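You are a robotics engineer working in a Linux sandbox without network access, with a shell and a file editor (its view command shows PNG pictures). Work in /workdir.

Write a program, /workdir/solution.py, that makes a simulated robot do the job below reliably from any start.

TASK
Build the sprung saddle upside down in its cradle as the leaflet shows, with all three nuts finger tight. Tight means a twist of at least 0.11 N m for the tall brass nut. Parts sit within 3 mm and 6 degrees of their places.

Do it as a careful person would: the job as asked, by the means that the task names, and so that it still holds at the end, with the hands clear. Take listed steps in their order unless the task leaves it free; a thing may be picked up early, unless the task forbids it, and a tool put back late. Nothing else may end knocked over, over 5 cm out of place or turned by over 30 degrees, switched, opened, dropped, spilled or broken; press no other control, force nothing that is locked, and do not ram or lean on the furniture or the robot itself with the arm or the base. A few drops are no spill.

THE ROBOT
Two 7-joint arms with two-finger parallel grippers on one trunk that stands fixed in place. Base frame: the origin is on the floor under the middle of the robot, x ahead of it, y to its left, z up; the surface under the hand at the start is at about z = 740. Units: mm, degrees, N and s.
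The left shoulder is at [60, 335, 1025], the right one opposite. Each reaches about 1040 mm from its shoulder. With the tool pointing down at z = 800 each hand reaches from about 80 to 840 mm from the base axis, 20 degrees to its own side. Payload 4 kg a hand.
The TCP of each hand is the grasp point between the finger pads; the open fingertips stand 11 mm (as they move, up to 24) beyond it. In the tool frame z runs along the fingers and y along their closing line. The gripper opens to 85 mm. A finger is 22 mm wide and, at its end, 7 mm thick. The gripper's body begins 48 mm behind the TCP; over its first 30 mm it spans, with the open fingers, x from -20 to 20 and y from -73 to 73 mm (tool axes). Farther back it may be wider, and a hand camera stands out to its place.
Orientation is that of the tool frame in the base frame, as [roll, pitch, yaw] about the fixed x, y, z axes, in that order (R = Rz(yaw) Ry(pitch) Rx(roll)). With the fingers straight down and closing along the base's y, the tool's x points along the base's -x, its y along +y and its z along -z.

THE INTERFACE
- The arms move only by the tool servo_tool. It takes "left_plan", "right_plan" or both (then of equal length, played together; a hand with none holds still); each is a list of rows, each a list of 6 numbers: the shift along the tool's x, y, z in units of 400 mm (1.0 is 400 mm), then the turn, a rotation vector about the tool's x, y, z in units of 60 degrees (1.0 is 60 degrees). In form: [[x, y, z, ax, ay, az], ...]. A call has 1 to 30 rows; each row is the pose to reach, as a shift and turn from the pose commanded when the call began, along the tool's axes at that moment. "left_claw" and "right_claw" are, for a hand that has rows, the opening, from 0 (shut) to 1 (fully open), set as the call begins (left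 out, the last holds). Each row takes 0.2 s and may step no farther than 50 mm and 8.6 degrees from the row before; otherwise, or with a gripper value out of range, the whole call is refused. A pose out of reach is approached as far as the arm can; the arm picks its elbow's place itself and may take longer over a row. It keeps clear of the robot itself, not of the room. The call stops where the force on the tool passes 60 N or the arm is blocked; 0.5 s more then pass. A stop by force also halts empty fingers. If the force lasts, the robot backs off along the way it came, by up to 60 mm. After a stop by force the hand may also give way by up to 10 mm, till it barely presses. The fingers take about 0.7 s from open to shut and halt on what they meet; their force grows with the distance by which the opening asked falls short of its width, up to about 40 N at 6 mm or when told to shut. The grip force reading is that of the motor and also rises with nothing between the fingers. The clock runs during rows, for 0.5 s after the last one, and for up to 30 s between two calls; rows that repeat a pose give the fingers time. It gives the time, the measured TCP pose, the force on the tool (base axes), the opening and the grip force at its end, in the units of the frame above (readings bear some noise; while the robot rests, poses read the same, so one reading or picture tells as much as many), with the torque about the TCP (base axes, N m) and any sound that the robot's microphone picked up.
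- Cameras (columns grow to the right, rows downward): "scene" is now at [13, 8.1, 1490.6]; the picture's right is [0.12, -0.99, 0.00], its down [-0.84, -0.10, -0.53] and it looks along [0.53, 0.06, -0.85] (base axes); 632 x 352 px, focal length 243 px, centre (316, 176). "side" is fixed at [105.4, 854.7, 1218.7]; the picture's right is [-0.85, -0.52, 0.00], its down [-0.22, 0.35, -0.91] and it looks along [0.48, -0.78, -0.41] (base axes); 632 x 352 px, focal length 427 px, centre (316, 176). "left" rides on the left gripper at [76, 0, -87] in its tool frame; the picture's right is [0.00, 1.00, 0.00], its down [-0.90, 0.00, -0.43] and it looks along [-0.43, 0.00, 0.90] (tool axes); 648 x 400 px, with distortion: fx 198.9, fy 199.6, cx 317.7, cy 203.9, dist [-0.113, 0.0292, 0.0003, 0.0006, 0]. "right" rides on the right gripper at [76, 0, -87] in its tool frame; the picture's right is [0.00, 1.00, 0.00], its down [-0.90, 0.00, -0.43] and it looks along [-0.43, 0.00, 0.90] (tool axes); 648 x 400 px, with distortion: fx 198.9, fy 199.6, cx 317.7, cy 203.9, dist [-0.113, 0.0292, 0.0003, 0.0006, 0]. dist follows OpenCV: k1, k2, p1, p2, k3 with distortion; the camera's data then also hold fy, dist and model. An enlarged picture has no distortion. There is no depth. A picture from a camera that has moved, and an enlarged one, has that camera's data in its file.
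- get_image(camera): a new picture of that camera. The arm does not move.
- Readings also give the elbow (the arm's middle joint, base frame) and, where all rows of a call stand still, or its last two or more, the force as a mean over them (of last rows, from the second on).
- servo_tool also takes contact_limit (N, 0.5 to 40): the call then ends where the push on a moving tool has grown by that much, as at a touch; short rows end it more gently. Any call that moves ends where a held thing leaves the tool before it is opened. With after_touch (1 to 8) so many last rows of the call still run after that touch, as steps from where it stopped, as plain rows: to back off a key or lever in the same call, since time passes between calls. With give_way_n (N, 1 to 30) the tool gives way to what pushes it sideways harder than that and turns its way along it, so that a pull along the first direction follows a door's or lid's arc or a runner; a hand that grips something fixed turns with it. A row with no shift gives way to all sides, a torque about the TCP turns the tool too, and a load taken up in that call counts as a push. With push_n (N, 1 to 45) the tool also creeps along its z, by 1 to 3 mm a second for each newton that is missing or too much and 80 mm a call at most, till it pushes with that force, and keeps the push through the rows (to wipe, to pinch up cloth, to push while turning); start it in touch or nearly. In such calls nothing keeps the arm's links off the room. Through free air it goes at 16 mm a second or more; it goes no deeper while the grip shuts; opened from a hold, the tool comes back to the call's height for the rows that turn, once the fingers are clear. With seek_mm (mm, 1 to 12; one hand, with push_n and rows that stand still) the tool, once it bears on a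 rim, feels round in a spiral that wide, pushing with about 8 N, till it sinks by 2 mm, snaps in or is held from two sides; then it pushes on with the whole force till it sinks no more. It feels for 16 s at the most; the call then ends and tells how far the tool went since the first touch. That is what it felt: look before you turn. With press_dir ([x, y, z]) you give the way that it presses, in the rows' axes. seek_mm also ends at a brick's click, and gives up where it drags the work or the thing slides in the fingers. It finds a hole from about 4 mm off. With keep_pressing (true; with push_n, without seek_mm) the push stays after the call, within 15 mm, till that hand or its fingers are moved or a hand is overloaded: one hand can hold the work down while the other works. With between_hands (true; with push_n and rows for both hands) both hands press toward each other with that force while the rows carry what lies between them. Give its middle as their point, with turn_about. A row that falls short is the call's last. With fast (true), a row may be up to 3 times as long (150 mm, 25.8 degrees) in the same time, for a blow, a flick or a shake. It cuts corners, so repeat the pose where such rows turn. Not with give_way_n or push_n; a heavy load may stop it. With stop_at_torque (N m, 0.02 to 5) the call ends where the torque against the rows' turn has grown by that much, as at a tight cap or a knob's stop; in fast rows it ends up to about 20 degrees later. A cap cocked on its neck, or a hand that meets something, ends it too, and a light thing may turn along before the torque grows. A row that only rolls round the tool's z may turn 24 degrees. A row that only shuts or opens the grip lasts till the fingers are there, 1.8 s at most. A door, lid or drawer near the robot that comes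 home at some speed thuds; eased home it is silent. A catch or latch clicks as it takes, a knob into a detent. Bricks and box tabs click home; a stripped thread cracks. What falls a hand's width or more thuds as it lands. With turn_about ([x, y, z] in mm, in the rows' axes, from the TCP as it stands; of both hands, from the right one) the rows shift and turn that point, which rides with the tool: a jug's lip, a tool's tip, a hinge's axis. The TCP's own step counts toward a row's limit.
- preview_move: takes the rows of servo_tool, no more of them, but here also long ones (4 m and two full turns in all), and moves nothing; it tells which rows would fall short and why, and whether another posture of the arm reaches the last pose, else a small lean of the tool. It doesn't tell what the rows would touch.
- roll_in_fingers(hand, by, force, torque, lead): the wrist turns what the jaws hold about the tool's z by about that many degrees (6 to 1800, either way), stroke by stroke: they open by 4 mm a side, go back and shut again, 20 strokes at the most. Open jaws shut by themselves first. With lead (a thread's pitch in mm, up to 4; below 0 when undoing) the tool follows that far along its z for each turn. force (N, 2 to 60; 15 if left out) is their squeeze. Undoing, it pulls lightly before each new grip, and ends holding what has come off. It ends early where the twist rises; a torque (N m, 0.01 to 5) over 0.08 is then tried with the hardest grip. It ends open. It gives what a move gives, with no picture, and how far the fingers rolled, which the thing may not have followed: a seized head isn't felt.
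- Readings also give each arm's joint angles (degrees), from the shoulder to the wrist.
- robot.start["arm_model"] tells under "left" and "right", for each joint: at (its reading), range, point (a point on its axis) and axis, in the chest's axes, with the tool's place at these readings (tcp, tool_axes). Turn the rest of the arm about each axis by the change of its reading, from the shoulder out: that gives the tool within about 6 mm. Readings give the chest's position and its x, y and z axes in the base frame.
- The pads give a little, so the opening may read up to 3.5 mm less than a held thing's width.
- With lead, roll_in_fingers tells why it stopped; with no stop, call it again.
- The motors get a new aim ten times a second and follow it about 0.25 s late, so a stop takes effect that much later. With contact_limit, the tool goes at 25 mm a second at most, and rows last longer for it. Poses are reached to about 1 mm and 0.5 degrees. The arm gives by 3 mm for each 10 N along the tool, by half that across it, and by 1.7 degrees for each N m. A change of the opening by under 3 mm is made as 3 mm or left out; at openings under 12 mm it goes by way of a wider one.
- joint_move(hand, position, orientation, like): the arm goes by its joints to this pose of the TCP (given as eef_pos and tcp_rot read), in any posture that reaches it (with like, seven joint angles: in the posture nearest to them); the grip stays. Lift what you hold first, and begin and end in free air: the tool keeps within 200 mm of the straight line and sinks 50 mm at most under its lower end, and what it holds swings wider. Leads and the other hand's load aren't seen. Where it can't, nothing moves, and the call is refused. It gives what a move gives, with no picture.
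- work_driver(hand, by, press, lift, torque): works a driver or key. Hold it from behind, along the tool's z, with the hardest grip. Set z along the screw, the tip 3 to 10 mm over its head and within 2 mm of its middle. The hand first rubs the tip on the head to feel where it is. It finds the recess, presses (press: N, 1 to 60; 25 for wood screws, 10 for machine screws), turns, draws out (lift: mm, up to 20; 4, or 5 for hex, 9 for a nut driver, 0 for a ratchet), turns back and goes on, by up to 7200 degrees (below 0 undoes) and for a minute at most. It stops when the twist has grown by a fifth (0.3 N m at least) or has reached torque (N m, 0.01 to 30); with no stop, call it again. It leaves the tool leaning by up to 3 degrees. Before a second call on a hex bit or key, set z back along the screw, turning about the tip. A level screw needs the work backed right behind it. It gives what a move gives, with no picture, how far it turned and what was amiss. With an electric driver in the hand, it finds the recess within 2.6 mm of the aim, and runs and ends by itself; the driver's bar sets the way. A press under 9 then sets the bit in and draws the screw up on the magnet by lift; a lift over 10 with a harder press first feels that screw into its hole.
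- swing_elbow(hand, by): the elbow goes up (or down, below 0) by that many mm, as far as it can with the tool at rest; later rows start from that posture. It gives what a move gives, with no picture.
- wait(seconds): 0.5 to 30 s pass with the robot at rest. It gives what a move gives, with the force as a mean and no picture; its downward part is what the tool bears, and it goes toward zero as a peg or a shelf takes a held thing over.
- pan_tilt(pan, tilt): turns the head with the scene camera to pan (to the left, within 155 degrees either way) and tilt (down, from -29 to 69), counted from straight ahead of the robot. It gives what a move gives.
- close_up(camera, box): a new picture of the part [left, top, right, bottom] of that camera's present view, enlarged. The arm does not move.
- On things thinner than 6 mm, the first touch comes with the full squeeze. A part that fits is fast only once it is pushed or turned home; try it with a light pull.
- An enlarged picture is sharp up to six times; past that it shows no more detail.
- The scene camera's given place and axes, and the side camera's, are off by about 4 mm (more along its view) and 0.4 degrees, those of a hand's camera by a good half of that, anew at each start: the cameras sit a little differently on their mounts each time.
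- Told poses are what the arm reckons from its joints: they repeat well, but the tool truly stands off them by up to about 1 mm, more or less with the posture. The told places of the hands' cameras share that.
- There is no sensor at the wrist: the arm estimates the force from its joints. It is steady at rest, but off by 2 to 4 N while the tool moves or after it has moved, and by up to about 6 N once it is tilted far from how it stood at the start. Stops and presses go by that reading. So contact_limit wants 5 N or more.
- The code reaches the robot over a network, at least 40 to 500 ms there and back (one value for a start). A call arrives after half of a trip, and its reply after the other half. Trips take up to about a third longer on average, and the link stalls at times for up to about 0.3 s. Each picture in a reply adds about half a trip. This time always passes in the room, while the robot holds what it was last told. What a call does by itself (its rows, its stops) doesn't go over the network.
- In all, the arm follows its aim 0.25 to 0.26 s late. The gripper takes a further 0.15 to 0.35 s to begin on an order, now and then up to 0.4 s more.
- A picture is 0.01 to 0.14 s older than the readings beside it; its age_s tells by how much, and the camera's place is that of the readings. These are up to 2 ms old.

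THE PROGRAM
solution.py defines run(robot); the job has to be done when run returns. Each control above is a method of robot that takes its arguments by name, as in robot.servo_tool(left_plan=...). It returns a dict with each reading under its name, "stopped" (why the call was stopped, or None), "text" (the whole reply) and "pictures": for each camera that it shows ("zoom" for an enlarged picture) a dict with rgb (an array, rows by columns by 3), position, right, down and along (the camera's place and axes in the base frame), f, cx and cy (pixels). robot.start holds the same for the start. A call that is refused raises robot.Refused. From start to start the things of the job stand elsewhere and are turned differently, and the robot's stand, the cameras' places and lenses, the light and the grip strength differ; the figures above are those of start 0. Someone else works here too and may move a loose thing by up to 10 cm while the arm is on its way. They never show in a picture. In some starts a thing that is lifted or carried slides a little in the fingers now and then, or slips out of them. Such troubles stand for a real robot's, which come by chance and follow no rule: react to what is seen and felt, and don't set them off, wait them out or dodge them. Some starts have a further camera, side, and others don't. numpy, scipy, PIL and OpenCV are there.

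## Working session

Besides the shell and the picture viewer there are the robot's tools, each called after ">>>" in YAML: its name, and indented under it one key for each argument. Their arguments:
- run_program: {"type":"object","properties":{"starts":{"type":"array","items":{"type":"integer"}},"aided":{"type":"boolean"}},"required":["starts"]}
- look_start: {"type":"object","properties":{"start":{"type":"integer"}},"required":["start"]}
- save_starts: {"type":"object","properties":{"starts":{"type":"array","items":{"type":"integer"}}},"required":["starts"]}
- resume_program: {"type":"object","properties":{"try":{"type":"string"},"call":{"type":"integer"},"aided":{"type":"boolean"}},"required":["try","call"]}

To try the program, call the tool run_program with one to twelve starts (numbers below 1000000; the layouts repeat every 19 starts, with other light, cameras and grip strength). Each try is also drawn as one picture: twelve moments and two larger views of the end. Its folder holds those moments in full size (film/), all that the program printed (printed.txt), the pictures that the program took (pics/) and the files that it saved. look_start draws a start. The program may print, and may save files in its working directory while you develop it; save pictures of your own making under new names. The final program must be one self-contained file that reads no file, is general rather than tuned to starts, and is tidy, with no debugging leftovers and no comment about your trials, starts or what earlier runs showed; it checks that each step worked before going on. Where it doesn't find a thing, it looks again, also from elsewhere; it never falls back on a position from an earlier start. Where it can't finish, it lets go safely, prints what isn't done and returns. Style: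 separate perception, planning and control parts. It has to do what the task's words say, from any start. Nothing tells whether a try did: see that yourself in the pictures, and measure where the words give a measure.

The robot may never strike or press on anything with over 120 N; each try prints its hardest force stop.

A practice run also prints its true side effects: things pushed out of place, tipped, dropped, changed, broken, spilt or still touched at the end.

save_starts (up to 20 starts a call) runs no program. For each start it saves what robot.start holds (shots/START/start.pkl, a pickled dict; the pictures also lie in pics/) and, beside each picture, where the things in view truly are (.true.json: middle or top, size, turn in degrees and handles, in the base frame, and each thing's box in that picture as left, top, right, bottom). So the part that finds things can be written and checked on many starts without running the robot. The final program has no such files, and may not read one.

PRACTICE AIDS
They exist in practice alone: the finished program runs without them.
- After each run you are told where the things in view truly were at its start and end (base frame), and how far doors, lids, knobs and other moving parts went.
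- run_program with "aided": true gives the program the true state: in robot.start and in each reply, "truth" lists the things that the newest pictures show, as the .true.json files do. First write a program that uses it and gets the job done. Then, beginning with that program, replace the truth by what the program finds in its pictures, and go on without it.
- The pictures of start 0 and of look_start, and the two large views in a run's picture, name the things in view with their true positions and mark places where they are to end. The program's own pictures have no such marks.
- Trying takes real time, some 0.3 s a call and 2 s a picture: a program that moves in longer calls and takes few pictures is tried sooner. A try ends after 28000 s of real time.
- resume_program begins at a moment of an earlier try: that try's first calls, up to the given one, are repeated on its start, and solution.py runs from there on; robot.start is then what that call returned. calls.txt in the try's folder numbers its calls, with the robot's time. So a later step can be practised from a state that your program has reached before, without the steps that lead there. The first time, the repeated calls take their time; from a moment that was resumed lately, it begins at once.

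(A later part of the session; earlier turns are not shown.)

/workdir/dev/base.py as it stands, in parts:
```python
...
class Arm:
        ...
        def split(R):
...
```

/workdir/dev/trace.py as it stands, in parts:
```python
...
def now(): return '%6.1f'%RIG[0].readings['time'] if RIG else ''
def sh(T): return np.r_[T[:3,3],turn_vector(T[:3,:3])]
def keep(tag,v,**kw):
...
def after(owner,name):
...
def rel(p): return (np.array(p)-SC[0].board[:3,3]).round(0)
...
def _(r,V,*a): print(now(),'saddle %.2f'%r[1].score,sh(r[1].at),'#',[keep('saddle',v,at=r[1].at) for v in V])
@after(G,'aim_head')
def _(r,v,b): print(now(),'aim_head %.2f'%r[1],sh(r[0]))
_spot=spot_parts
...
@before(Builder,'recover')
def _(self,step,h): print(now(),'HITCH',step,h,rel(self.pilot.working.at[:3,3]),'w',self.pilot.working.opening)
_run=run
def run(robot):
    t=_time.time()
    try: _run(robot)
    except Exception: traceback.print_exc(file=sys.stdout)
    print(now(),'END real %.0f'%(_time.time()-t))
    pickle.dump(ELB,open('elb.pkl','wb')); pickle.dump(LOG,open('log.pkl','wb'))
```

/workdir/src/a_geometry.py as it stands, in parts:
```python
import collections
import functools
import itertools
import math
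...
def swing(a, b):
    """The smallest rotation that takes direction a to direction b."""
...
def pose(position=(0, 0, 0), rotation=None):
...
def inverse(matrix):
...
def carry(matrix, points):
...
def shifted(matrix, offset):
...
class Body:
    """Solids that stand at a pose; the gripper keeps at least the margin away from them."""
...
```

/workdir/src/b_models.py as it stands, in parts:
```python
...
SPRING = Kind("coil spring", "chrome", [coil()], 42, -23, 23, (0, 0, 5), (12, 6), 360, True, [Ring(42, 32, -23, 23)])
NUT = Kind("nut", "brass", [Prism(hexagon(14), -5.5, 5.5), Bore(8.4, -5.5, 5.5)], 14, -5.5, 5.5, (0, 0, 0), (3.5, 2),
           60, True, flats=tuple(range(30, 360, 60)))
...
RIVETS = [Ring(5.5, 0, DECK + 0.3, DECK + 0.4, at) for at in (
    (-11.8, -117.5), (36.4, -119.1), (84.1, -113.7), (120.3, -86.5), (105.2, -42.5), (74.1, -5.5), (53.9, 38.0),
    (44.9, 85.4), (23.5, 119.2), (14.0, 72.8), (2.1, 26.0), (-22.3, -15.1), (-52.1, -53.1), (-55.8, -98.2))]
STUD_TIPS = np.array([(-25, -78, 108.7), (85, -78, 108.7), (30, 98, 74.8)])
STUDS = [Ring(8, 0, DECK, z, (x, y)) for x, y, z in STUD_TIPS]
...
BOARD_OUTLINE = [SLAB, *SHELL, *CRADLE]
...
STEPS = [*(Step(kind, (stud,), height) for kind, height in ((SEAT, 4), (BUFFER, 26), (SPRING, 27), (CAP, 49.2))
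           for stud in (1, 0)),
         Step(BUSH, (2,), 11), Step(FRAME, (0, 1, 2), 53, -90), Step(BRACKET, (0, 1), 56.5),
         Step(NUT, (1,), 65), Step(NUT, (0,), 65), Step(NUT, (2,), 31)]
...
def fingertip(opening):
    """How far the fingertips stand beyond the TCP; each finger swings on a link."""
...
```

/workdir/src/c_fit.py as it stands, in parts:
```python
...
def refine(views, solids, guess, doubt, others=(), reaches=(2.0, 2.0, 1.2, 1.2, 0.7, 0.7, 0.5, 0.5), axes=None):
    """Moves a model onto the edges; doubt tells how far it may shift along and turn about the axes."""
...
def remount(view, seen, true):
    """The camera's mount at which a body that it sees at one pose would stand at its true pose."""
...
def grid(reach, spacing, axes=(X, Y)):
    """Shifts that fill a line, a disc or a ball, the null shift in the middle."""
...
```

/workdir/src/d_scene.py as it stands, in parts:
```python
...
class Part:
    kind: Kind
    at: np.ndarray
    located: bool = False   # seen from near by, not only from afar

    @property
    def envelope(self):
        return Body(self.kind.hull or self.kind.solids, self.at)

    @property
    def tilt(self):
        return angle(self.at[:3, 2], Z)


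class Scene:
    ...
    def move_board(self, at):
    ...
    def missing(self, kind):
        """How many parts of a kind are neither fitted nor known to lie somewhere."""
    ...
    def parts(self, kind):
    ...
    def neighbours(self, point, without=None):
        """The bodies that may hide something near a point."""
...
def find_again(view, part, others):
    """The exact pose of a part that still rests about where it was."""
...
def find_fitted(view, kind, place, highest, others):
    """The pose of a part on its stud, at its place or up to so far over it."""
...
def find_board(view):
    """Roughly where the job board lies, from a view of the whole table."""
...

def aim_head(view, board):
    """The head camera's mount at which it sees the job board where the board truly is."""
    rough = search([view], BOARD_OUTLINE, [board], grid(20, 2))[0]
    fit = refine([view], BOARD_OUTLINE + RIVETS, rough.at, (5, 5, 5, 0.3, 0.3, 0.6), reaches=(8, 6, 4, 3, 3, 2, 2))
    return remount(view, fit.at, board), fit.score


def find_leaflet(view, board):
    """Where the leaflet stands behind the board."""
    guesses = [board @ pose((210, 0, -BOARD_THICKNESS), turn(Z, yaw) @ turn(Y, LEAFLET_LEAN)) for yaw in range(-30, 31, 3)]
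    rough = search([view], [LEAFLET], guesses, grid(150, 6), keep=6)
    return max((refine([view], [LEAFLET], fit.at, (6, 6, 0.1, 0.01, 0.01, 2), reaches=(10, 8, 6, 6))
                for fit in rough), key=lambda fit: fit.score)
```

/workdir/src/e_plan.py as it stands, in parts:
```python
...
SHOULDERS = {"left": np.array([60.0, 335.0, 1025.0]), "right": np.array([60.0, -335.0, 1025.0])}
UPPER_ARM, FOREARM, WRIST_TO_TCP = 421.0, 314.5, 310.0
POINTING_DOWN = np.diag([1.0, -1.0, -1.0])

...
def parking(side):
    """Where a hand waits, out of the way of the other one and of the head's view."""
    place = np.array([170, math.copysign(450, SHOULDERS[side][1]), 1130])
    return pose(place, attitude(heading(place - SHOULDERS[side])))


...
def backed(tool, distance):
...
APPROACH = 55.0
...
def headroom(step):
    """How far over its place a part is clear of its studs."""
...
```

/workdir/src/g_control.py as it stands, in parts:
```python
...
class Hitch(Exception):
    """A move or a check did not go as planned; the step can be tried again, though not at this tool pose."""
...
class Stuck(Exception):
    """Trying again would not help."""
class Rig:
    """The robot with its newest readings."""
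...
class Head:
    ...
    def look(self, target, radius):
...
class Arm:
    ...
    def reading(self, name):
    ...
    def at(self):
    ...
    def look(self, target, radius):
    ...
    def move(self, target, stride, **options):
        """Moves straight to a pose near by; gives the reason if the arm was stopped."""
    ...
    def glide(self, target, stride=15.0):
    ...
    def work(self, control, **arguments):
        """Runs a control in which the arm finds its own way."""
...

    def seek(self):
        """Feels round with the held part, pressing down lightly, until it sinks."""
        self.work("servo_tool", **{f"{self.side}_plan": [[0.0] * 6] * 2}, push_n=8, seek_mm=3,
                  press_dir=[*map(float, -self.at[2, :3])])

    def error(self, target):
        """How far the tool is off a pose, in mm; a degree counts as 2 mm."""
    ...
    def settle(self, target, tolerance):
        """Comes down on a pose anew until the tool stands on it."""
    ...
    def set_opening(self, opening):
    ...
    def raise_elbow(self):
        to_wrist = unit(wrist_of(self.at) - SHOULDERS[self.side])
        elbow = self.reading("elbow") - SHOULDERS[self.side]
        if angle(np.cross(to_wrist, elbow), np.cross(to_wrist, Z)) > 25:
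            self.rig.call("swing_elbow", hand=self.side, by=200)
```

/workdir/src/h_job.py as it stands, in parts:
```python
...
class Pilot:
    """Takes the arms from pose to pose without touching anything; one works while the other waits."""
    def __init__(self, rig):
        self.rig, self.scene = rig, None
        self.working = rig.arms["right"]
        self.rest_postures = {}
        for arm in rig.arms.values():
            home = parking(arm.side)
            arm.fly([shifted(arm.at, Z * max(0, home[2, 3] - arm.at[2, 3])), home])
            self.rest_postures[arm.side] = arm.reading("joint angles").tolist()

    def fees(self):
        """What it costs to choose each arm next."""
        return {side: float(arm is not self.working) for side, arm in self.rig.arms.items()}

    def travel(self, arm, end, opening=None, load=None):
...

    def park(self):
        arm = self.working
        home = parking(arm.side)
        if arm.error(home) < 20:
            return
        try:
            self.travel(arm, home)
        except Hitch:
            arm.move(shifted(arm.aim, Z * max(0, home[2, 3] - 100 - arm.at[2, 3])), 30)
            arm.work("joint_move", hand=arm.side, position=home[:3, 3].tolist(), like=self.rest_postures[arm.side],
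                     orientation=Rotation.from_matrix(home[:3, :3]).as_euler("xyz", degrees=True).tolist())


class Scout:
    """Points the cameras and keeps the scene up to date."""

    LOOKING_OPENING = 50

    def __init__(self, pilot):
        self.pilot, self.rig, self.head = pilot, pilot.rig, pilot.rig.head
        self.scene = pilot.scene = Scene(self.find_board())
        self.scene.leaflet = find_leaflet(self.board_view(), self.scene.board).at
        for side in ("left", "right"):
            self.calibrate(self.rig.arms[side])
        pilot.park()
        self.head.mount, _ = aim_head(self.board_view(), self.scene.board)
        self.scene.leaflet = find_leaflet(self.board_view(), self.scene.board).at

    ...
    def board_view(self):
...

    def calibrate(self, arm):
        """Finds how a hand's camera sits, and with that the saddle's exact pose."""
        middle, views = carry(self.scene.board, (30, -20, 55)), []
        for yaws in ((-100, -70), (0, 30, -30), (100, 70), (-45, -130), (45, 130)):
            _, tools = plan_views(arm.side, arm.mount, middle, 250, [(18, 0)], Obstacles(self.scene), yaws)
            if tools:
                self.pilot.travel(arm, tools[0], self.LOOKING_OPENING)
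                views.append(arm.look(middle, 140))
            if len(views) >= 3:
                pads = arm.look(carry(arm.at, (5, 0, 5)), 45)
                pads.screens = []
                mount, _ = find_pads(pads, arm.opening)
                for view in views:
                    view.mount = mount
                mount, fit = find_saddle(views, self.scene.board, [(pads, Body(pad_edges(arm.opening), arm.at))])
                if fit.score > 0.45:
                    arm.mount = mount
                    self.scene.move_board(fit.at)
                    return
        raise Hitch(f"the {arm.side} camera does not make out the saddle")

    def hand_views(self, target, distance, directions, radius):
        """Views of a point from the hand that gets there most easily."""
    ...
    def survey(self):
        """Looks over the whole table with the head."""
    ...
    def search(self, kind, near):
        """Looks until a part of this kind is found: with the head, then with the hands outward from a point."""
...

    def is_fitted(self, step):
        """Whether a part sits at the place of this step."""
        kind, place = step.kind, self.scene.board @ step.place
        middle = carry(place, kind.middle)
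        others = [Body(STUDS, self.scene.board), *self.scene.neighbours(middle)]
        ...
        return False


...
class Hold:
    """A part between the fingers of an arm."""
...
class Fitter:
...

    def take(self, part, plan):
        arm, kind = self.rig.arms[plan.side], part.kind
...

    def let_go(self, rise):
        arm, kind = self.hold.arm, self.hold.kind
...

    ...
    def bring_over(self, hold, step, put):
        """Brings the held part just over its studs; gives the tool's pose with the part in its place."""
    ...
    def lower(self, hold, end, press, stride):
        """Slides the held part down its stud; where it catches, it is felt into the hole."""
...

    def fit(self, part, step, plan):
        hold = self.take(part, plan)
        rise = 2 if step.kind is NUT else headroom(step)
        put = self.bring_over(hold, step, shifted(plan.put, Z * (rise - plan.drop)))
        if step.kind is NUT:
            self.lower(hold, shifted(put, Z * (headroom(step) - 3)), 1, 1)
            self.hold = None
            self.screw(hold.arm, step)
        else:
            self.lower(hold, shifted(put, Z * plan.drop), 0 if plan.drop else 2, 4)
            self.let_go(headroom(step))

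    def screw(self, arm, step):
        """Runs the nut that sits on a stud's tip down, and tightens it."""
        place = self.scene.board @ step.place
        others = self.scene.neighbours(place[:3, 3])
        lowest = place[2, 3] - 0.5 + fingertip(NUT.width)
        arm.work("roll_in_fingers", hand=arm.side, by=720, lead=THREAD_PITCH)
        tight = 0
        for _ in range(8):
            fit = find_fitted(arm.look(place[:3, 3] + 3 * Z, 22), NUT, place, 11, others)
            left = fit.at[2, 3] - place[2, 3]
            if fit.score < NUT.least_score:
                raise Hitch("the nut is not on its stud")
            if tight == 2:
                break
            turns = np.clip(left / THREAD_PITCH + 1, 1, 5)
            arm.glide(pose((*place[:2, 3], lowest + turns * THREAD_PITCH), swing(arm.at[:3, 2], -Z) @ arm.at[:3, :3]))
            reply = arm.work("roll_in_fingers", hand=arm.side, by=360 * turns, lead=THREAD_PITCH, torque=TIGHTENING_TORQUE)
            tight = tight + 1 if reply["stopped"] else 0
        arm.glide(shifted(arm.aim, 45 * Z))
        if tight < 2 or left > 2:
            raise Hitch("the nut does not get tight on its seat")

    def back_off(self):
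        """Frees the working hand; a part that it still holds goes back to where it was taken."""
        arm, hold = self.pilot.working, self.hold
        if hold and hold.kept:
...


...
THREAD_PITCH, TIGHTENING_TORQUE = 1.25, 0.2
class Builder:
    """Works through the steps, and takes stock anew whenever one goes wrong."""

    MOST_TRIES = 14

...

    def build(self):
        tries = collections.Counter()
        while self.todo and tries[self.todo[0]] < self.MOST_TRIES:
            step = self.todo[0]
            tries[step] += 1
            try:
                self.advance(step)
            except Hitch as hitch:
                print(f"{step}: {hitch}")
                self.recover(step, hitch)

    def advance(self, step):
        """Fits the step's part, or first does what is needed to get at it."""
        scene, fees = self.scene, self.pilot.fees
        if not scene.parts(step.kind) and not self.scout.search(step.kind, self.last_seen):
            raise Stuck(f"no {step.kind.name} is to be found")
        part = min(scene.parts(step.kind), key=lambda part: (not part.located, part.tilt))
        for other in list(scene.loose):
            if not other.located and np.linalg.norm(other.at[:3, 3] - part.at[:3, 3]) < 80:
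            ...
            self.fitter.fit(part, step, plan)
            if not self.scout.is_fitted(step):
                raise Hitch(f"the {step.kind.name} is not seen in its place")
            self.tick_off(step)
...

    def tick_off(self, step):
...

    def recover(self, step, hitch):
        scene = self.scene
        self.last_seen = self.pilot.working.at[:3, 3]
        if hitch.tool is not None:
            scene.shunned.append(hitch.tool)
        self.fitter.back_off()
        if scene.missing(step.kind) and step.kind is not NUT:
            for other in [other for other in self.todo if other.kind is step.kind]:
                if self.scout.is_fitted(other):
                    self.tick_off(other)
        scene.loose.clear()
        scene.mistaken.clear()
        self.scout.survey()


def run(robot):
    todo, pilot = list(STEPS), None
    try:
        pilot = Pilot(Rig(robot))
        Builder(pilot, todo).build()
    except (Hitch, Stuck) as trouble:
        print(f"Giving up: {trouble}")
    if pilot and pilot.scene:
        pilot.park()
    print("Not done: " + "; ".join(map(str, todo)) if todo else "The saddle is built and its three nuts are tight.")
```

View /workdir/dev/m1.png

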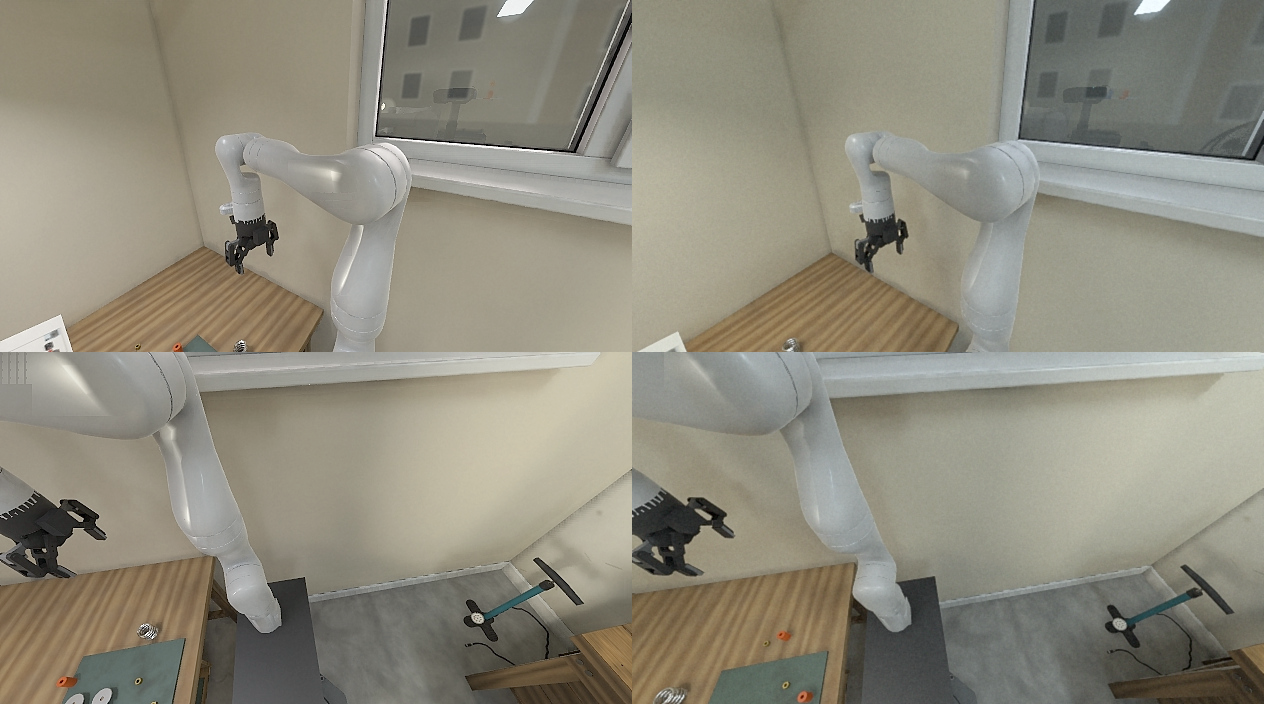

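```bash
cd /workdir/dev; python3 - <<'E'
p='/workdir/src/e_plan.py'; s=open(p).read()
s=s.replace('''    place = np.array([170, math.copysign(450, SHOULDERS[side][1]), 1130])
''','''    place = np.array([370, math.copysign(410, SHOULDERS[side][1]), 1130])
''')
s=s.replace('''POINTING_DOWN = np''','''PARKED_JOINTS = [0, 0, 0, 90, 0, 90, 0]
POINTING_DOWN = np''')
open(p,'w').write(s)

p='/workdir/src/g_control.py'; s=open(p).read()
s=s.replace("np.cross(to_wrist, Z)) > 25","np.cross(to_wrist, Z)) > 18")
s=s.replace('''    def seek(self):''','''    def unwind(self):
        """Rises clear of everything and goes to the parking pose by the joints, the elbow over the shoulder."""
        home = parking(self.side)
        self.move(shifted(self.aim, Z * max(0, home[2, 3] - 20 - self.at[2, 3])), 40)
        self.work("joint_move", hand=self.side, position=home[:3, 3].tolist(), like=PARKED_JOINTS,
                  orientation=Rotation.from_matrix(home[:3, :3]).as_euler("xyz", degrees=True).tolist())

    def seek(self):''')
open(p,'w').write(s)

p='/workdir/src/d_scene.py'; s=open(p).read()
a=s.index('def aim_head'); b=s.index('def find_leaflet')
s=s[:a]+'''def find_board_again(view, board, freely):
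    """The board's pose near where it was: slid on the table or, freely, moved in any way."""
    rough = search([view], BOARD_OUTLINE, [board], grid(20, 2))[0]
    doubt = (5, 5, 5, 0.3, 0.3, 0.6) if freely else (5, 5, 0.1, 0.01, 0.01, 0.6)
    return refine([view], BOARD_OUTLINE + RIVETS, rough.at, doubt, reaches=(8, 6, 4, 3, 3, 2, 2))


'''+s[b:]
s=s.replace('''    located: bool = False   # seen from near by, not only from afar
''','''    located: bool = False   # seen from near by, not only from afar
    perch: Step = None      # the step on whose stud it has come to rest short of its place
''')
open(p,'w').write(s)

p='/workdir/src/h_job.py'; s=open(p).read()
def sub(a,b,new):
    global s
    i=s.index(a); j=s.index(b,i); s=s[:i]+new+s[j:]
sub('        self.rest_postures = {}','    def fees','''        for arm in rig.arms.values():
            arm.unwind()

''')
sub('    def park(self):','class Scout','''    def park(self):
        arm = self.working
        home = parking(arm.side)
        if arm.error(home) > 20:
            with contextlib.suppress(Hitch):
                self.travel(arm, home)
        if arm.error(home) > 20 or np.abs(arm.reading("joint angles") - PARKED_JOINTS).max() > 75:
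            arm.unwind()


''')
s=s.replace('''        self.head.mount, _ = aim_head(self.board_view(), self.scene.board)
''','''        view = self.board_view()
        self.head.mount = remount(view, find_board_again(view, self.scene.board, True).at, self.scene.board)
''')
s=s.replace('''    def calibrate(self, arm):''','''    def track_board(self):
        """Finds the saddle anew if the board has been pushed."""
        self.pilot.park()
        fit = find_board_again(self.board_view(), self.scene.board, False)
        board = fit.at if fit.score > 0.45 else self.find_board()
        if np.linalg.norm(carry(board, STUD_TIPS) - carry(self.scene.board, STUD_TIPS), axis=1).max() > 4:
            self.scene.move_board(board)
            self.calibrate(self.pilot.working)

    def calibrate(self, arm):''')
sub('    def is_fitted(self','# =====','''    def look_at_stud(self, step):
        """The part that sits on the studs of this step, or None."""
        kind, place = step.kind, self.scene.board @ step.place
        middle, part = carry(place, kind.middle), None
        others = [Body(STUDS, self.scene.board), *self.scene.neighbours(middle)]
        for aside in (32, -32):
            for view in self.hand_views(middle, 170 + kind.radius, [(12, aside)], kind.radius + 15):
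                fit = find_fitted(view, kind, place, 14, others)
                if fit.score > kind.least_score and abs(fit.at[2, 3] - place[2, 3]) < 2.5:
                    return Part(kind, fit.at, located=True)
                if fit.score > 1.3 * kind.least_score:
                    part = Part(kind, fit.at, located=True, perch=step)
        return part


''')
sub('    def take(self, part, plan):','    def let_go','''    def reach(self, part, plan):
        """Brings the open fingers round a part."""
        arm, kind = self.rig.arms[plan.side], part.kind
        self.pilot.travel(arm, backed(plan.pick, APPROACH), plan.opening)
        view = arm.look(carry(part.at, kind.middle), kind.radius + 8)
        fit = find_again(view, part, self.scene.neighbours(part.at[:3, 3], without=part))
        if fit.score < kind.least_score:
            raise Hitch(f"the {kind.name} is no longer where it was")
        if kind.flats or part.tilt > 2:
            pick = fit.at @ inverse(part.at) @ plan.pick
        else:
            pick = shifted(plan.pick, fit.at[:3, 3] - part.at[:3, 3])
        part.at = fit.at
        arm.glide(backed(pick, 22))
        arm.settle(backed(pick, 22), 0.9)
        if arm.move(pick, 5, contact_limit=10) and arm.error(pick) > 2:
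            raise Hitch(f"the fingers met something on their way to the {kind.name}", pick)
        return arm

    def take(self, part, plan):
        arm, kind = self.reach(part, plan), part.kind
        arm.set_opening(0)
        if not -4 < arm.opening - kind.width < 3:
            raise Hitch(f"the fingers did not close on the {kind.name}", plan.pick)
        self.hold = Hold(arm, part)
        self.scene.loose.remove(part)
        arm.glide(shifted(arm.aim, Z * (headroom(part.perch) + 5 if part.perch else 30)), 8)
        return self.hold

''')
sub('    def fit(self, part, step, plan):','    def back_off','''    def fit(self, part, step, plan):
        if step.kind is NUT and part.perch:
            arm = self.reach(part, plan)
            self.scene.loose.remove(part)
            self.screw(arm, step)
            return
        hold = self.take(part, plan)
        rise = 2 if step.kind is NUT else headroom(step)
        put = self.bring_over(hold, step, shifted(plan.put, Z * (rise - plan.drop)))
        if step.kind is NUT:
            self.lower(hold, shifted(put, Z * (headroom(step) - 2.5)), 1.5, 1)
            self.hold = None
            self.screw(hold.arm, step)
        else:
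            self.lower(hold, shifted(put, Z * plan.drop), 0 if plan.drop else 2, 4)
            self.let_go(headroom(step))

    def screw(self, arm, step):
        """Runs down the nut that sits on a stud, until two rolls in a row end at the tightening torque."""
        place = self.scene.board @ step.place
        others = self.scene.neighbours(place[:3, 3])
        lowest = place[2, 3] - 0.5 + fingertip(NUT.width)
        turns, tight = 2.0, 0
        for _ in range(9):
            reply = arm.work("roll_in_fingers", hand=arm.side, by=360 * turns, lead=THREAD_PITCH, torque=TIGHTENING_TORQUE)
            tight = tight + 1 if "twist" in (reply["stopped"] or "") or "too hard" in (reply["stopped"] or "") else 0
            fit = find_fitted(arm.look(place[:3, 3] + 3 * Z, 22), NUT, place, 11, others)
            left = fit.at[2, 3] - place[2, 3]
            if fit.score < NUT.least_score or tight == 2:
                break
            turns = float(np.clip(left / THREAD_PITCH + 1.5, 1.5, 2.5))
            arm.glide(pose((*place[:2, 3], lowest + turns * THREAD_PITCH), swing(arm.at[:3, 2], -Z) @ arm.at[:3, :3]))
        arm.glide(shifted(arm.aim, 45 * Z))
        if tight < 2 or left > 3:
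            raise Hitch("the nut does not get tight on its seat")

''')
sub('    def build(self):','    def advance','''    def build(self):
        tries, trouble = collections.Counter(), None
        while self.todo:
            step = self.todo[0]
            tries[step] += 1
            if tries[step] > self.MOST_TRIES:
                raise Stuck(f"the {step} has failed too often")
            try:
                trouble = self.recover(step, trouble) if trouble else self.advance(step)
            except Hitch as hitch:
                print(f"{step}: {hitch}")
                trouble = hitch

''')
s=s.replace("MOST_TRIES = 14","MOST_TRIES = 24")
s=s.replace('''        part = min(scene.parts(step.kind), key=lambda part: (not part.located, part.tilt))
''','''        part = min(scene.parts(step.kind), key=lambda part: (not part.perch, not part.located, part.tilt))
        step = part.perch or step
''')
s=s.replace('''            if not self.scout.is_fitted(step):
                raise''','''            seen = self.scout.look_at_stud(step)
            if not seen or seen.perch:
                raise''')
sub('    def recover(self','def run(','''    def recover(self, step, hitch):
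        """Frees the hand, and looks where everything is now."""
        scene = self.scene
        self.last_seen = self.pilot.working.at[:3, 3]
        if hitch.tool is not None:
            scene.shunned.append(hitch.tool)
        self.fitter.back_off()
        astray = scene.missing(step.kind) or any(part.perch for part in scene.loose)
        scene.loose.clear()
        scene.mistaken.clear()
        self.scout.track_board()
        for other in [other for other in self.todo if astray and other.kind is step.kind]:
            part = self.scout.look_at_stud(other)
            if part and (part.perch or part.kind is NUT):
                scene.loose.append(Part(part.kind, part.at, located=True, perch=other))
            elif part:
                self.tick_off(other)
        self.scout.survey()

    def leave(self):
        """Lets go of what is still held, and takes the hands away."""
        with contextlib.suppress(Hitch):
            if self.todo:
                self.fitter.back_off()
        with contextlib.suppress(Hitch):
            self.pilot.park()


''')
s=s[:s.index('def run(')]+'''def run(robot):
    todo, builder = list(STEPS), None
    try:
        builder = Builder(Pilot(Rig(robot)), todo)
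        builder.build()
    except (Hitch, Stuck) as trouble:
        print(f"Giving up: {trouble}")
    if builder:
        builder.leave()
    print("Not done: " + "; ".join(map(str, todo)) if todo else "The saddle is built and its three nuts are tight.")
'''
open(p,'w').write(s)
p='/workdir/src/a_geometry.py'; s=open(p).read()
s=s.replace("import collections\n","import collections\nimport contextlib\n")
open(p,'w').write(s)

s=open('trace.py').read()
s=s.replace("""@after(G,'aim_head')
def _(r,v,b): print(now(),'aim_head %.2f'%r[1],sh(r[0]))""","""@after(G,'find_board_again')
def _(f,v,b,fr): print(now(),'board_again %.2f'%f.score,sh(inverse(b)@f.at),'#',keep('board',v,at=f.at))""")
s=s.replace("""print(now(),'HITCH',step,h,rel(self.pilot.working.at[:3,3]),'w',self.pilot.working.opening)""","""print(now(),'HITCH',step,h,rel(self.pilot.working.at[:3,3]),'w',self.pilot.working.opening)
@after(Builder,'recover')
def _(r,self,step,h): print(now(),'TRUTH',[(rel(t['centre']).tolist(),t['tilt'],t['yaw']) for t in self.pilot.rig.readings.get('truth',[]) if step.kind.name.split()[-1] in t['name'] and (step.kind is not SPRING or 'coil' in t['name'])])
@after(Scout,'track_board')
def _(r,self): print(now(),'TRUTH ALL',[(t['name'].split()[-1],rel(t['centre']).astype(int).tolist(),t['tilt']) for t in self.rig.readings.get('truth',[])])""")
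open('trace.py','w').write(s)
E
python3 build.py trace.py
```

```text
(no output)
```

>>> run_program:
  starts: [0,1,2,3,5,6,7,9,10,12,19,23]
  aided: true

```text
start 0: the program ran to its end; ended at 1370 s after 897 calls; force stops 0; side effects: none; picture: runs/020_start0/film.png
truly, at the start (base frame, mm): black spring seat middle [625.0, -115.0, 765.0], turned -90.0 degrees; orange buffer middle [388.0, 57.0, 767.0], turned -4.0 degrees; chrome coil spring middle [362.0, -105.0, 769.0], turned 72.0 degrees; silver spring cap middle [625.0, -190.0, 764.0], turned -90.0 degrees; black spring seat middle [555.0, -115.0, 765.0], turned -90.0 degrees; orange buffer middle [400.0, -167.0, 767.0], turned 150.0 degrees; chrome coil spring middle [443.0, -380.0, 763.0], turned 80.0 degrees; silver spring cap middle [555.0, -190.0, 764.0], turned -90.0 degrees; white nose bush middle [640.0, -364.0, 751.0], turned -25.0 degrees; black rail frame middle [500.0, 340.0, 780.0], turned 0.0 degrees; red reflector bracket middle [505.0, 480.0, 778.0], turned -90.0 degrees; tall brass nut middle [649.0, -298.0, 754.0], turned 105.0 degrees; tall brass nut middle [496.0, -86.0, 754.0], turned -149.0 degrees; tall brass nut middle [484.0, -235.0, 754.0], turned -132.0 degrees; brown saddle top middle [555.0, 95.0, 803.0], turned -90.0 degrees; saddle job board middle [525.0, 95.0, 768.0], turned -90.0 degrees
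truly, at the end (base frame, mm): black spring seat middle [501.0, 17.0, 793.0], turned -90.0 degrees; orange buffer middle [501.0, 17.0, 815.0], turned -4.0 degrees; chrome coil spring middle [501.0, 17.0, 816.0], turned 95.0 degrees; silver spring cap middle [501.0, 17.0, 838.0], turned -75.0 degrees; black spring seat middle [611.0, 18.0, 793.0], turned -105.0 degrees; orange buffer middle [611.0, 18.0, 815.0], turned 162.0 degrees; chrome coil spring middle [611.0, 18.0, 816.0], turned 122.0 degrees; silver spring cap middle [611.0, 17.0, 838.0], turned -75.0 degrees; white nose bush middle [555.0, 193.0, 800.0], turned 37.0 degrees; black rail frame middle [556.0, 106.0, 830.0], turned -90.0 degrees; red reflector bracket middle [556.0, 17.0, 863.0], turned -90.0 degrees; tall brass nut middle [649.0, -298.0, 754.0], turned 105.0 degrees; tall brass nut middle [611.0, 17.0, 854.0], turned -98.0 degrees; tall brass nut middle [478.0, -54.0, 754.0], turned -123.0 degrees
fitted nut 0.16 [0.7  0.   3.71] | true [  56.13 -176.19   34.04] tilt 0 # 409
1292.4   fitted nut 0.12 [ 0.04 -0.7  -1.92] | true [  56.13 -176.19   34.04] tilt 0 # 410
1295.8 spot nut[ 84. 697.  -2.] nut[ 76. 679.  -2.] # 411
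1295.8 TRUTH [([124.0, -393.0, 5.0], 0, 105.0), ([86.0, -78.0, 105.0], 0, -98.0), ([-47.0, -149.0, 5.0], 0, -123.0)]
1303.5   locate nut 0.08 [ 84. 692.  -1.] moved [ 7.41 13.46  0.63] tilt 69 colour [0.0, 0.0] | true [   2.09 -770.24  106.01] tilt 0 # 419
1309.0 spot nut[ 81. 665.  -2.] nut[-191.   69.   -2.] # 421
1316.8   locate nut 0.05 [ 78. 661.  -2.] moved [-2.88 -3.74 -0.02] tilt 90 colour [0.0, 0.0] | true [   7.88 -739.54  106.67] tilt 0 # 429
1324.7   locate nut 0.41 [-198.   84.   -3.] moved [-6.95 14.78 -0.71] tilt 75 colour [0.0, 0.0] | true [ 151.13 -232.65    7.36] tilt 0 # 431
1324.7 -- plan_standing nut on the near rear stud [-198.   84.   -3.] left cost 18.8 lean 1/52 drop 6 to [-104.   84.   32.]
1332.1   again 0.17 [0.93 2.08 0.  ] | true [ 150.2  -234.74    7.36] tilt 0 # 433
nut on the near rear stud: the nut is no longer where it was
1332.1 HITCH nut on the near rear stud the nut is no longer where it was [-204.   83.   73.] w 28.0
1338.7 board_again 0.56 [ 0.82  0.    0.02 -0.   -0.   -0.13] # 434
1338.7 TRUTH ALL [('seat', [-24, -78, 44], 0), ('buffer', [-24, -78, 66], 0), ('spring', [-24, -78, 67], 0), ('cap', [-24, -78, 89], 0), ('seat', [86, -77, 44], 0), ('buffer', [86, -77, 66], 0), ('spring', [86, -77, 67], 0), ('cap', [86, -78, 89], 0), ('bush', [30, 98, 51], 0), ('frame', [31, 11, 81], 0), ('bracket', [31, -78, 114], 0), ('nut', [124, -393, 5], 0), ('nut', [86, -78, 105], 0), ('nut', [-47, -149, 5], 0)]
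1342.0   fitted nut 0.16 [-0.01  0.71  2.49] | true [110.88  -0.12   0.05] tilt 0 # 435
1344.0   fitted nut 0.12 [ 0.71 -0.    7.05] | true [110.88  -0.12   0.05] tilt 0 # 436
1346.7   fitted nut 0.13 [-0.7 -0.   3.9] | true [  56.13 -176.19   34.04] tilt 0 # 437
1349.5   fitted nut 0.13 [ 0.04 -0.7  -1.82] | true [  56.13 -176.19   34.04] tilt 0 # 438
1353.6 spot nut[ 76. 672.  -2.] nut[ 84. 698.  -2.] # 439
1353.6 TRUTH [([124.0, -393.0, 5.0], 0, 105.0), ([86.0, -78.0, 105.0], 0, -98.0), ([-47.0, -149.0, 5.0], 0, -123.0)]
1361.2   locate nut 0.07 [ 73. 667.   1.] moved [-3.11 -4.52  2.57] tilt 66 colour [0.0, 0.0] | true [  12.83 -745.34  104.07] tilt 0 # 447
Giving up: the nut on the near rear stud has failed too often
Not done: nut on the near rear stud; nut on the nose stud
1370.2 END real 1701

start 1: the program ran to its end; ended at 1358 s after 423 calls; force stops 0; side effects: none; picture: runs/020_start1/film.png
truly, at the start (base frame, mm): black spring seat middle [525.0, -115.0, 765.0], turned -90.0 degrees; orange buffer middle [243.0, -257.0, 758.0], turned -93.0 degrees; chrome coil spring middle [280.0, -71.0, 772.0], turned -10.0 degrees; silver spring cap middle [525.0, -190.0, 764.0], turned -90.0 degrees; black spring seat middle [455.0, -115.0, 765.0], turned -90.0 degrees; orange buffer middle [425.0, -359.0, 758.0], turned -2.0 degrees; chrome coil spring middle [320.0, -268.0, 772.0], turned -146.0 degrees; silver spring cap middle [455.0, -190.0, 764.0], turned -90.0 degrees; white nose bush middle [563.0, -314.0, 760.0], turned 60.0 degrees; black rail frame middle [400.0, 340.0, 780.0], turned 0.0 degrees; red reflector bracket middle [405.0, 480.0, 778.0], turned -90.0 degrees; tall brass nut middle [584.0, -192.0, 749.0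], turned -143.0 degrees; tall brass nut middle [628.0, -141.0, 745.0], turned 44.0 degrees; tall brass nut middle [460.0, -256.0, 754.0], turned 59.0 degrees; brown saddle top middle [455.0, 95.0, 803.0], turned -90.0 degrees; saddle job board middle [425.0, 95.0, 768.0], turned -90.0 degrees
truly, at the end (base frame, mm): black spring seat middle [400.0, 17.0, 793.0], turned -90.0 degrees; orange buffer middle [510.0, 17.0, 815.0], turned -122.0 degrees; chrome coil spring middle [401.0, 18.0, 816.0], turned -15.0 degrees; silver spring cap middle [400.0, 17.0, 838.0], turned -61.0 degrees; black spring seat middle [510.0, 17.0, 793.0], turned -90.0 degrees; orange buffer middle [400.0, 17.0, 815.0], turned 42.0 degrees; chrome coil spring middle [510.0, 18.0, 816.0], turned -117.0 degrees; silver spring cap middle [510.0, 17.0, 838.0], turned -76.0 degrees; white nose bush middle [456.0, 193.0, 800.0], turned 120.0 degrees; black rail frame middle [456.0, 105.0, 830.0], turned -90.0 degrees; red reflector bracket middle [455.0, 17.0, 863.0], turned -90.0 degrees; tall brass nut middle [455.0, 193.0, 820.0], turned -174.0 degrees; tall brass nut middle [400.0, 17.0, 854.0], turned -49.0 degrees; tall brass nut middle [510.0, 17.0, 854.0], turned 18.0 degrees
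 'by': 540.0, 'lead': 1.25, 'torque': 0.2} -> the twist at the wrist rose to the torque asked for [-25. -78. 131.] z 879.8 F [-0.1, -0.9, -1.1] w 23.2 ['fingers rolled: 2.0', 'strokes: 2', 'stopped: the twist at the wrist rose to the torque asked for']
1099.1   fitted nut 0.77 [-0.08  0.    0.94] | true [-0.26  0.31  0.23] tilt 0 # 112
1106.2   fitted nut 0.68 [ 0.08 -0.2  -2.07] | true [-0.26  0.31  0.23] tilt 0 # 113
1114.1   locate nut 0.71 [ 111. -370.    5.] moved [-0.18  0.29 -0.31] tilt 0 colour [1.0, 0.38] | true [ 0.97 -0.26 -0.44] tilt 0 # 114
1114.1 -- plan_fitting nut on the nose stud [ 111. -370.    5.] right cost 4.2 lean 0/0 drop 0 to [29. 98. 99.]
1118.3   again 0.79 [ 0.48 -0.    0.  ] | true [ 0.49 -0.26 -0.44] tilt 0 # 116
1126.0   held 0.59 [-0.42  0.11  0.  ] [-0.   -0.08  0.  ] w 13.9 | true [-0.09 -0.12  0.56] tilt 0 # 117
1137.5   held 0.60 [ 0.   -0.13  0.06] [ 0.  -0.1 -0. ] w 13.9 | true [ 0.35  0.12 -0.48] tilt 0 # 118
1137.5   studs 0.69 [ 0.64 -0.71  0.  ] # 119
1144.1   lowered [-0.1  -0.09  0.92] [-0.6 -1.4  3.2]
1202.3    * roll_in_fingers {'hand': 'right', 'by': 720.0, 'lead': 1.25, 'torque': 0.2} -> None [30. 99. 98.] z 846.9 F [-0.8, 0.1, -0.1] w 22.1 ['fingers rolled: 720.0', 'strokes: 6']
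1202.3   fitted nut 0.76 [0.06 0.01 5.2 ] | true [0.06 0.73 5.29] tilt 0 # 120
1266.4    * roll_in_fingers {'hand': 'right', 'by': 900.0, 'lead': 1.25, 'torque': 0.2} -> None [30. 98. 95.] z 844.2 F [0.5, 0.2, 0.7] w 22.1 ['fingers rolled: 880.0', 'strokes: 6']
1266.4   fitted nut 0.81 [0.45 0.07 2.2 ] | true [0.06 0.73 2.29] tilt 0 # 121
1330.6    * roll_in_fingers {'hand': 'right', 'by': 900.0, 'lead': 1.25, 'torque': 0.2} -> the twist at the wrist rose to the torque asked for [30. 98. 95.] z 844.5 F [-0.4, -0.4, 0.3] w 22.1 ['fingers rolled: 554.0', 'strokes: 6', 'stopped: the twist at the wrist rose to the torque asked for']
1330.6   fitted nut 0.75 [0.53 0.25 0.52] | true [0.06 0.73 0.29] tilt 0 # 122
1344.3    * roll_in_fingers {'hand': 'right', 'by': 689.4489925697453, 'lead': 1.25, 'torque': 0.2} -> the twist at the wrist rose to the torque asked for [29. 98. 97.] z 846.3 F [0.2, -0.1, -0.3] w 22.1 ['fingers rolled: 2.0', 'strokes: 2', 'stopped: the twist at the wrist rose to the torque asked for']
1344.3   fitted nut 0.76 [0.14 0.55 0.39] | true [0.06 0.73 0.29] tilt 0 # 123
1354.1   fitted nut 0.72 [ 0.21 -0.11 -0.48] | true [0.06 0.73 0.29] tilt 0 # 124
The saddle is built and its three nuts are tight.
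1357.5 END real 2211

start 2: the program ran to its end; ended at 1313 s after 467 calls; force stops 0; side effects: none; picture: runs/020_start2/film.png
truly, at the start (base frame, mm): black spring seat middle [525.0, -165.0, 765.0], turned -90.0 degrees; orange buffer middle [249.0, -48.0, 751.0], turned -95.0 degrees; chrome coil spring middle [393.0, -162.0, 772.0], turned -76.0 degrees; silver spring cap middle [525.0, -240.0, 764.0], turned -90.0 degrees; black spring seat middle [455.0, -165.0, 765.0], turned -90.0 degrees; orange buffer middle [251.0, 157.0, 758.0], turned 117.0 degrees; chrome coil spring middle [468.0, -383.0, 768.0], turned 1.0 degrees; silver spring cap middle [455.0, -240.0, 764.0], turned -90.0 degrees; white nose bush middle [455.0, -329.0, 760.0], turned 161.0 degrees; black rail frame middle [400.0, 290.0, 780.0], turned 0.0 degrees; red reflector bracket middle [405.0, 430.0, 778.0], turned -90.0 degrees; tall brass nut middle [251.0, -356.0, 745.0], turned 74.0 degrees; tall brass nut middle [698.0, -283.0, 745.0], turned 24.0 degrees; tall brass nut middle [311.0, -118.0, 754.0], turned 145.0 degrees; brown saddle top middle [455.0, 45.0, 803.0], turned -90.0 degrees; saddle job board middle [425.0, 45.0, 768.0], turned -90.0 degrees
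truly, at the end (base frame, mm): black spring seat middle [400.0, -32.0, 793.0], turned -90.0 degrees; orange buffer middle [400.0, -33.0, 815.0], turned -165.0 degrees; chrome coil spring middle [509.0, -32.0, 816.0], turned -66.0 degrees; silver spring cap middle [400.0, -32.0, 838.0], turned -60.0 degrees; black spring seat middle [510.0, -32.0, 793.0], turned -30.0 degrees; orange buffer middle [510.0, -33.0, 815.0], turned 72.0 degrees; chrome coil spring middle [400.0, -32.0, 816.0], turned 134.0 degrees; silver spring cap middle [510.0, -32.0, 838.0], turned -75.0 degrees; white nose bush middle [456.0, 144.0, 800.0], turned -139.0 degrees; black rail frame middle [456.0, 56.0, 830.0], turned -90.0 degrees; red reflector bracket middle [456.0, -33.0, 863.0], turned -90.0 degrees; tall brass nut middle [400.0, -33.0, 854.0], turned 87.0 degrees; tall brass nut middle [510.0, -33.0, 854.0], turned 42.0 degrees; tall brass nut middle [455.0, 143.0, 820.0], turned 122.0 degrees
wist at the wrist rose to the torque asked for']
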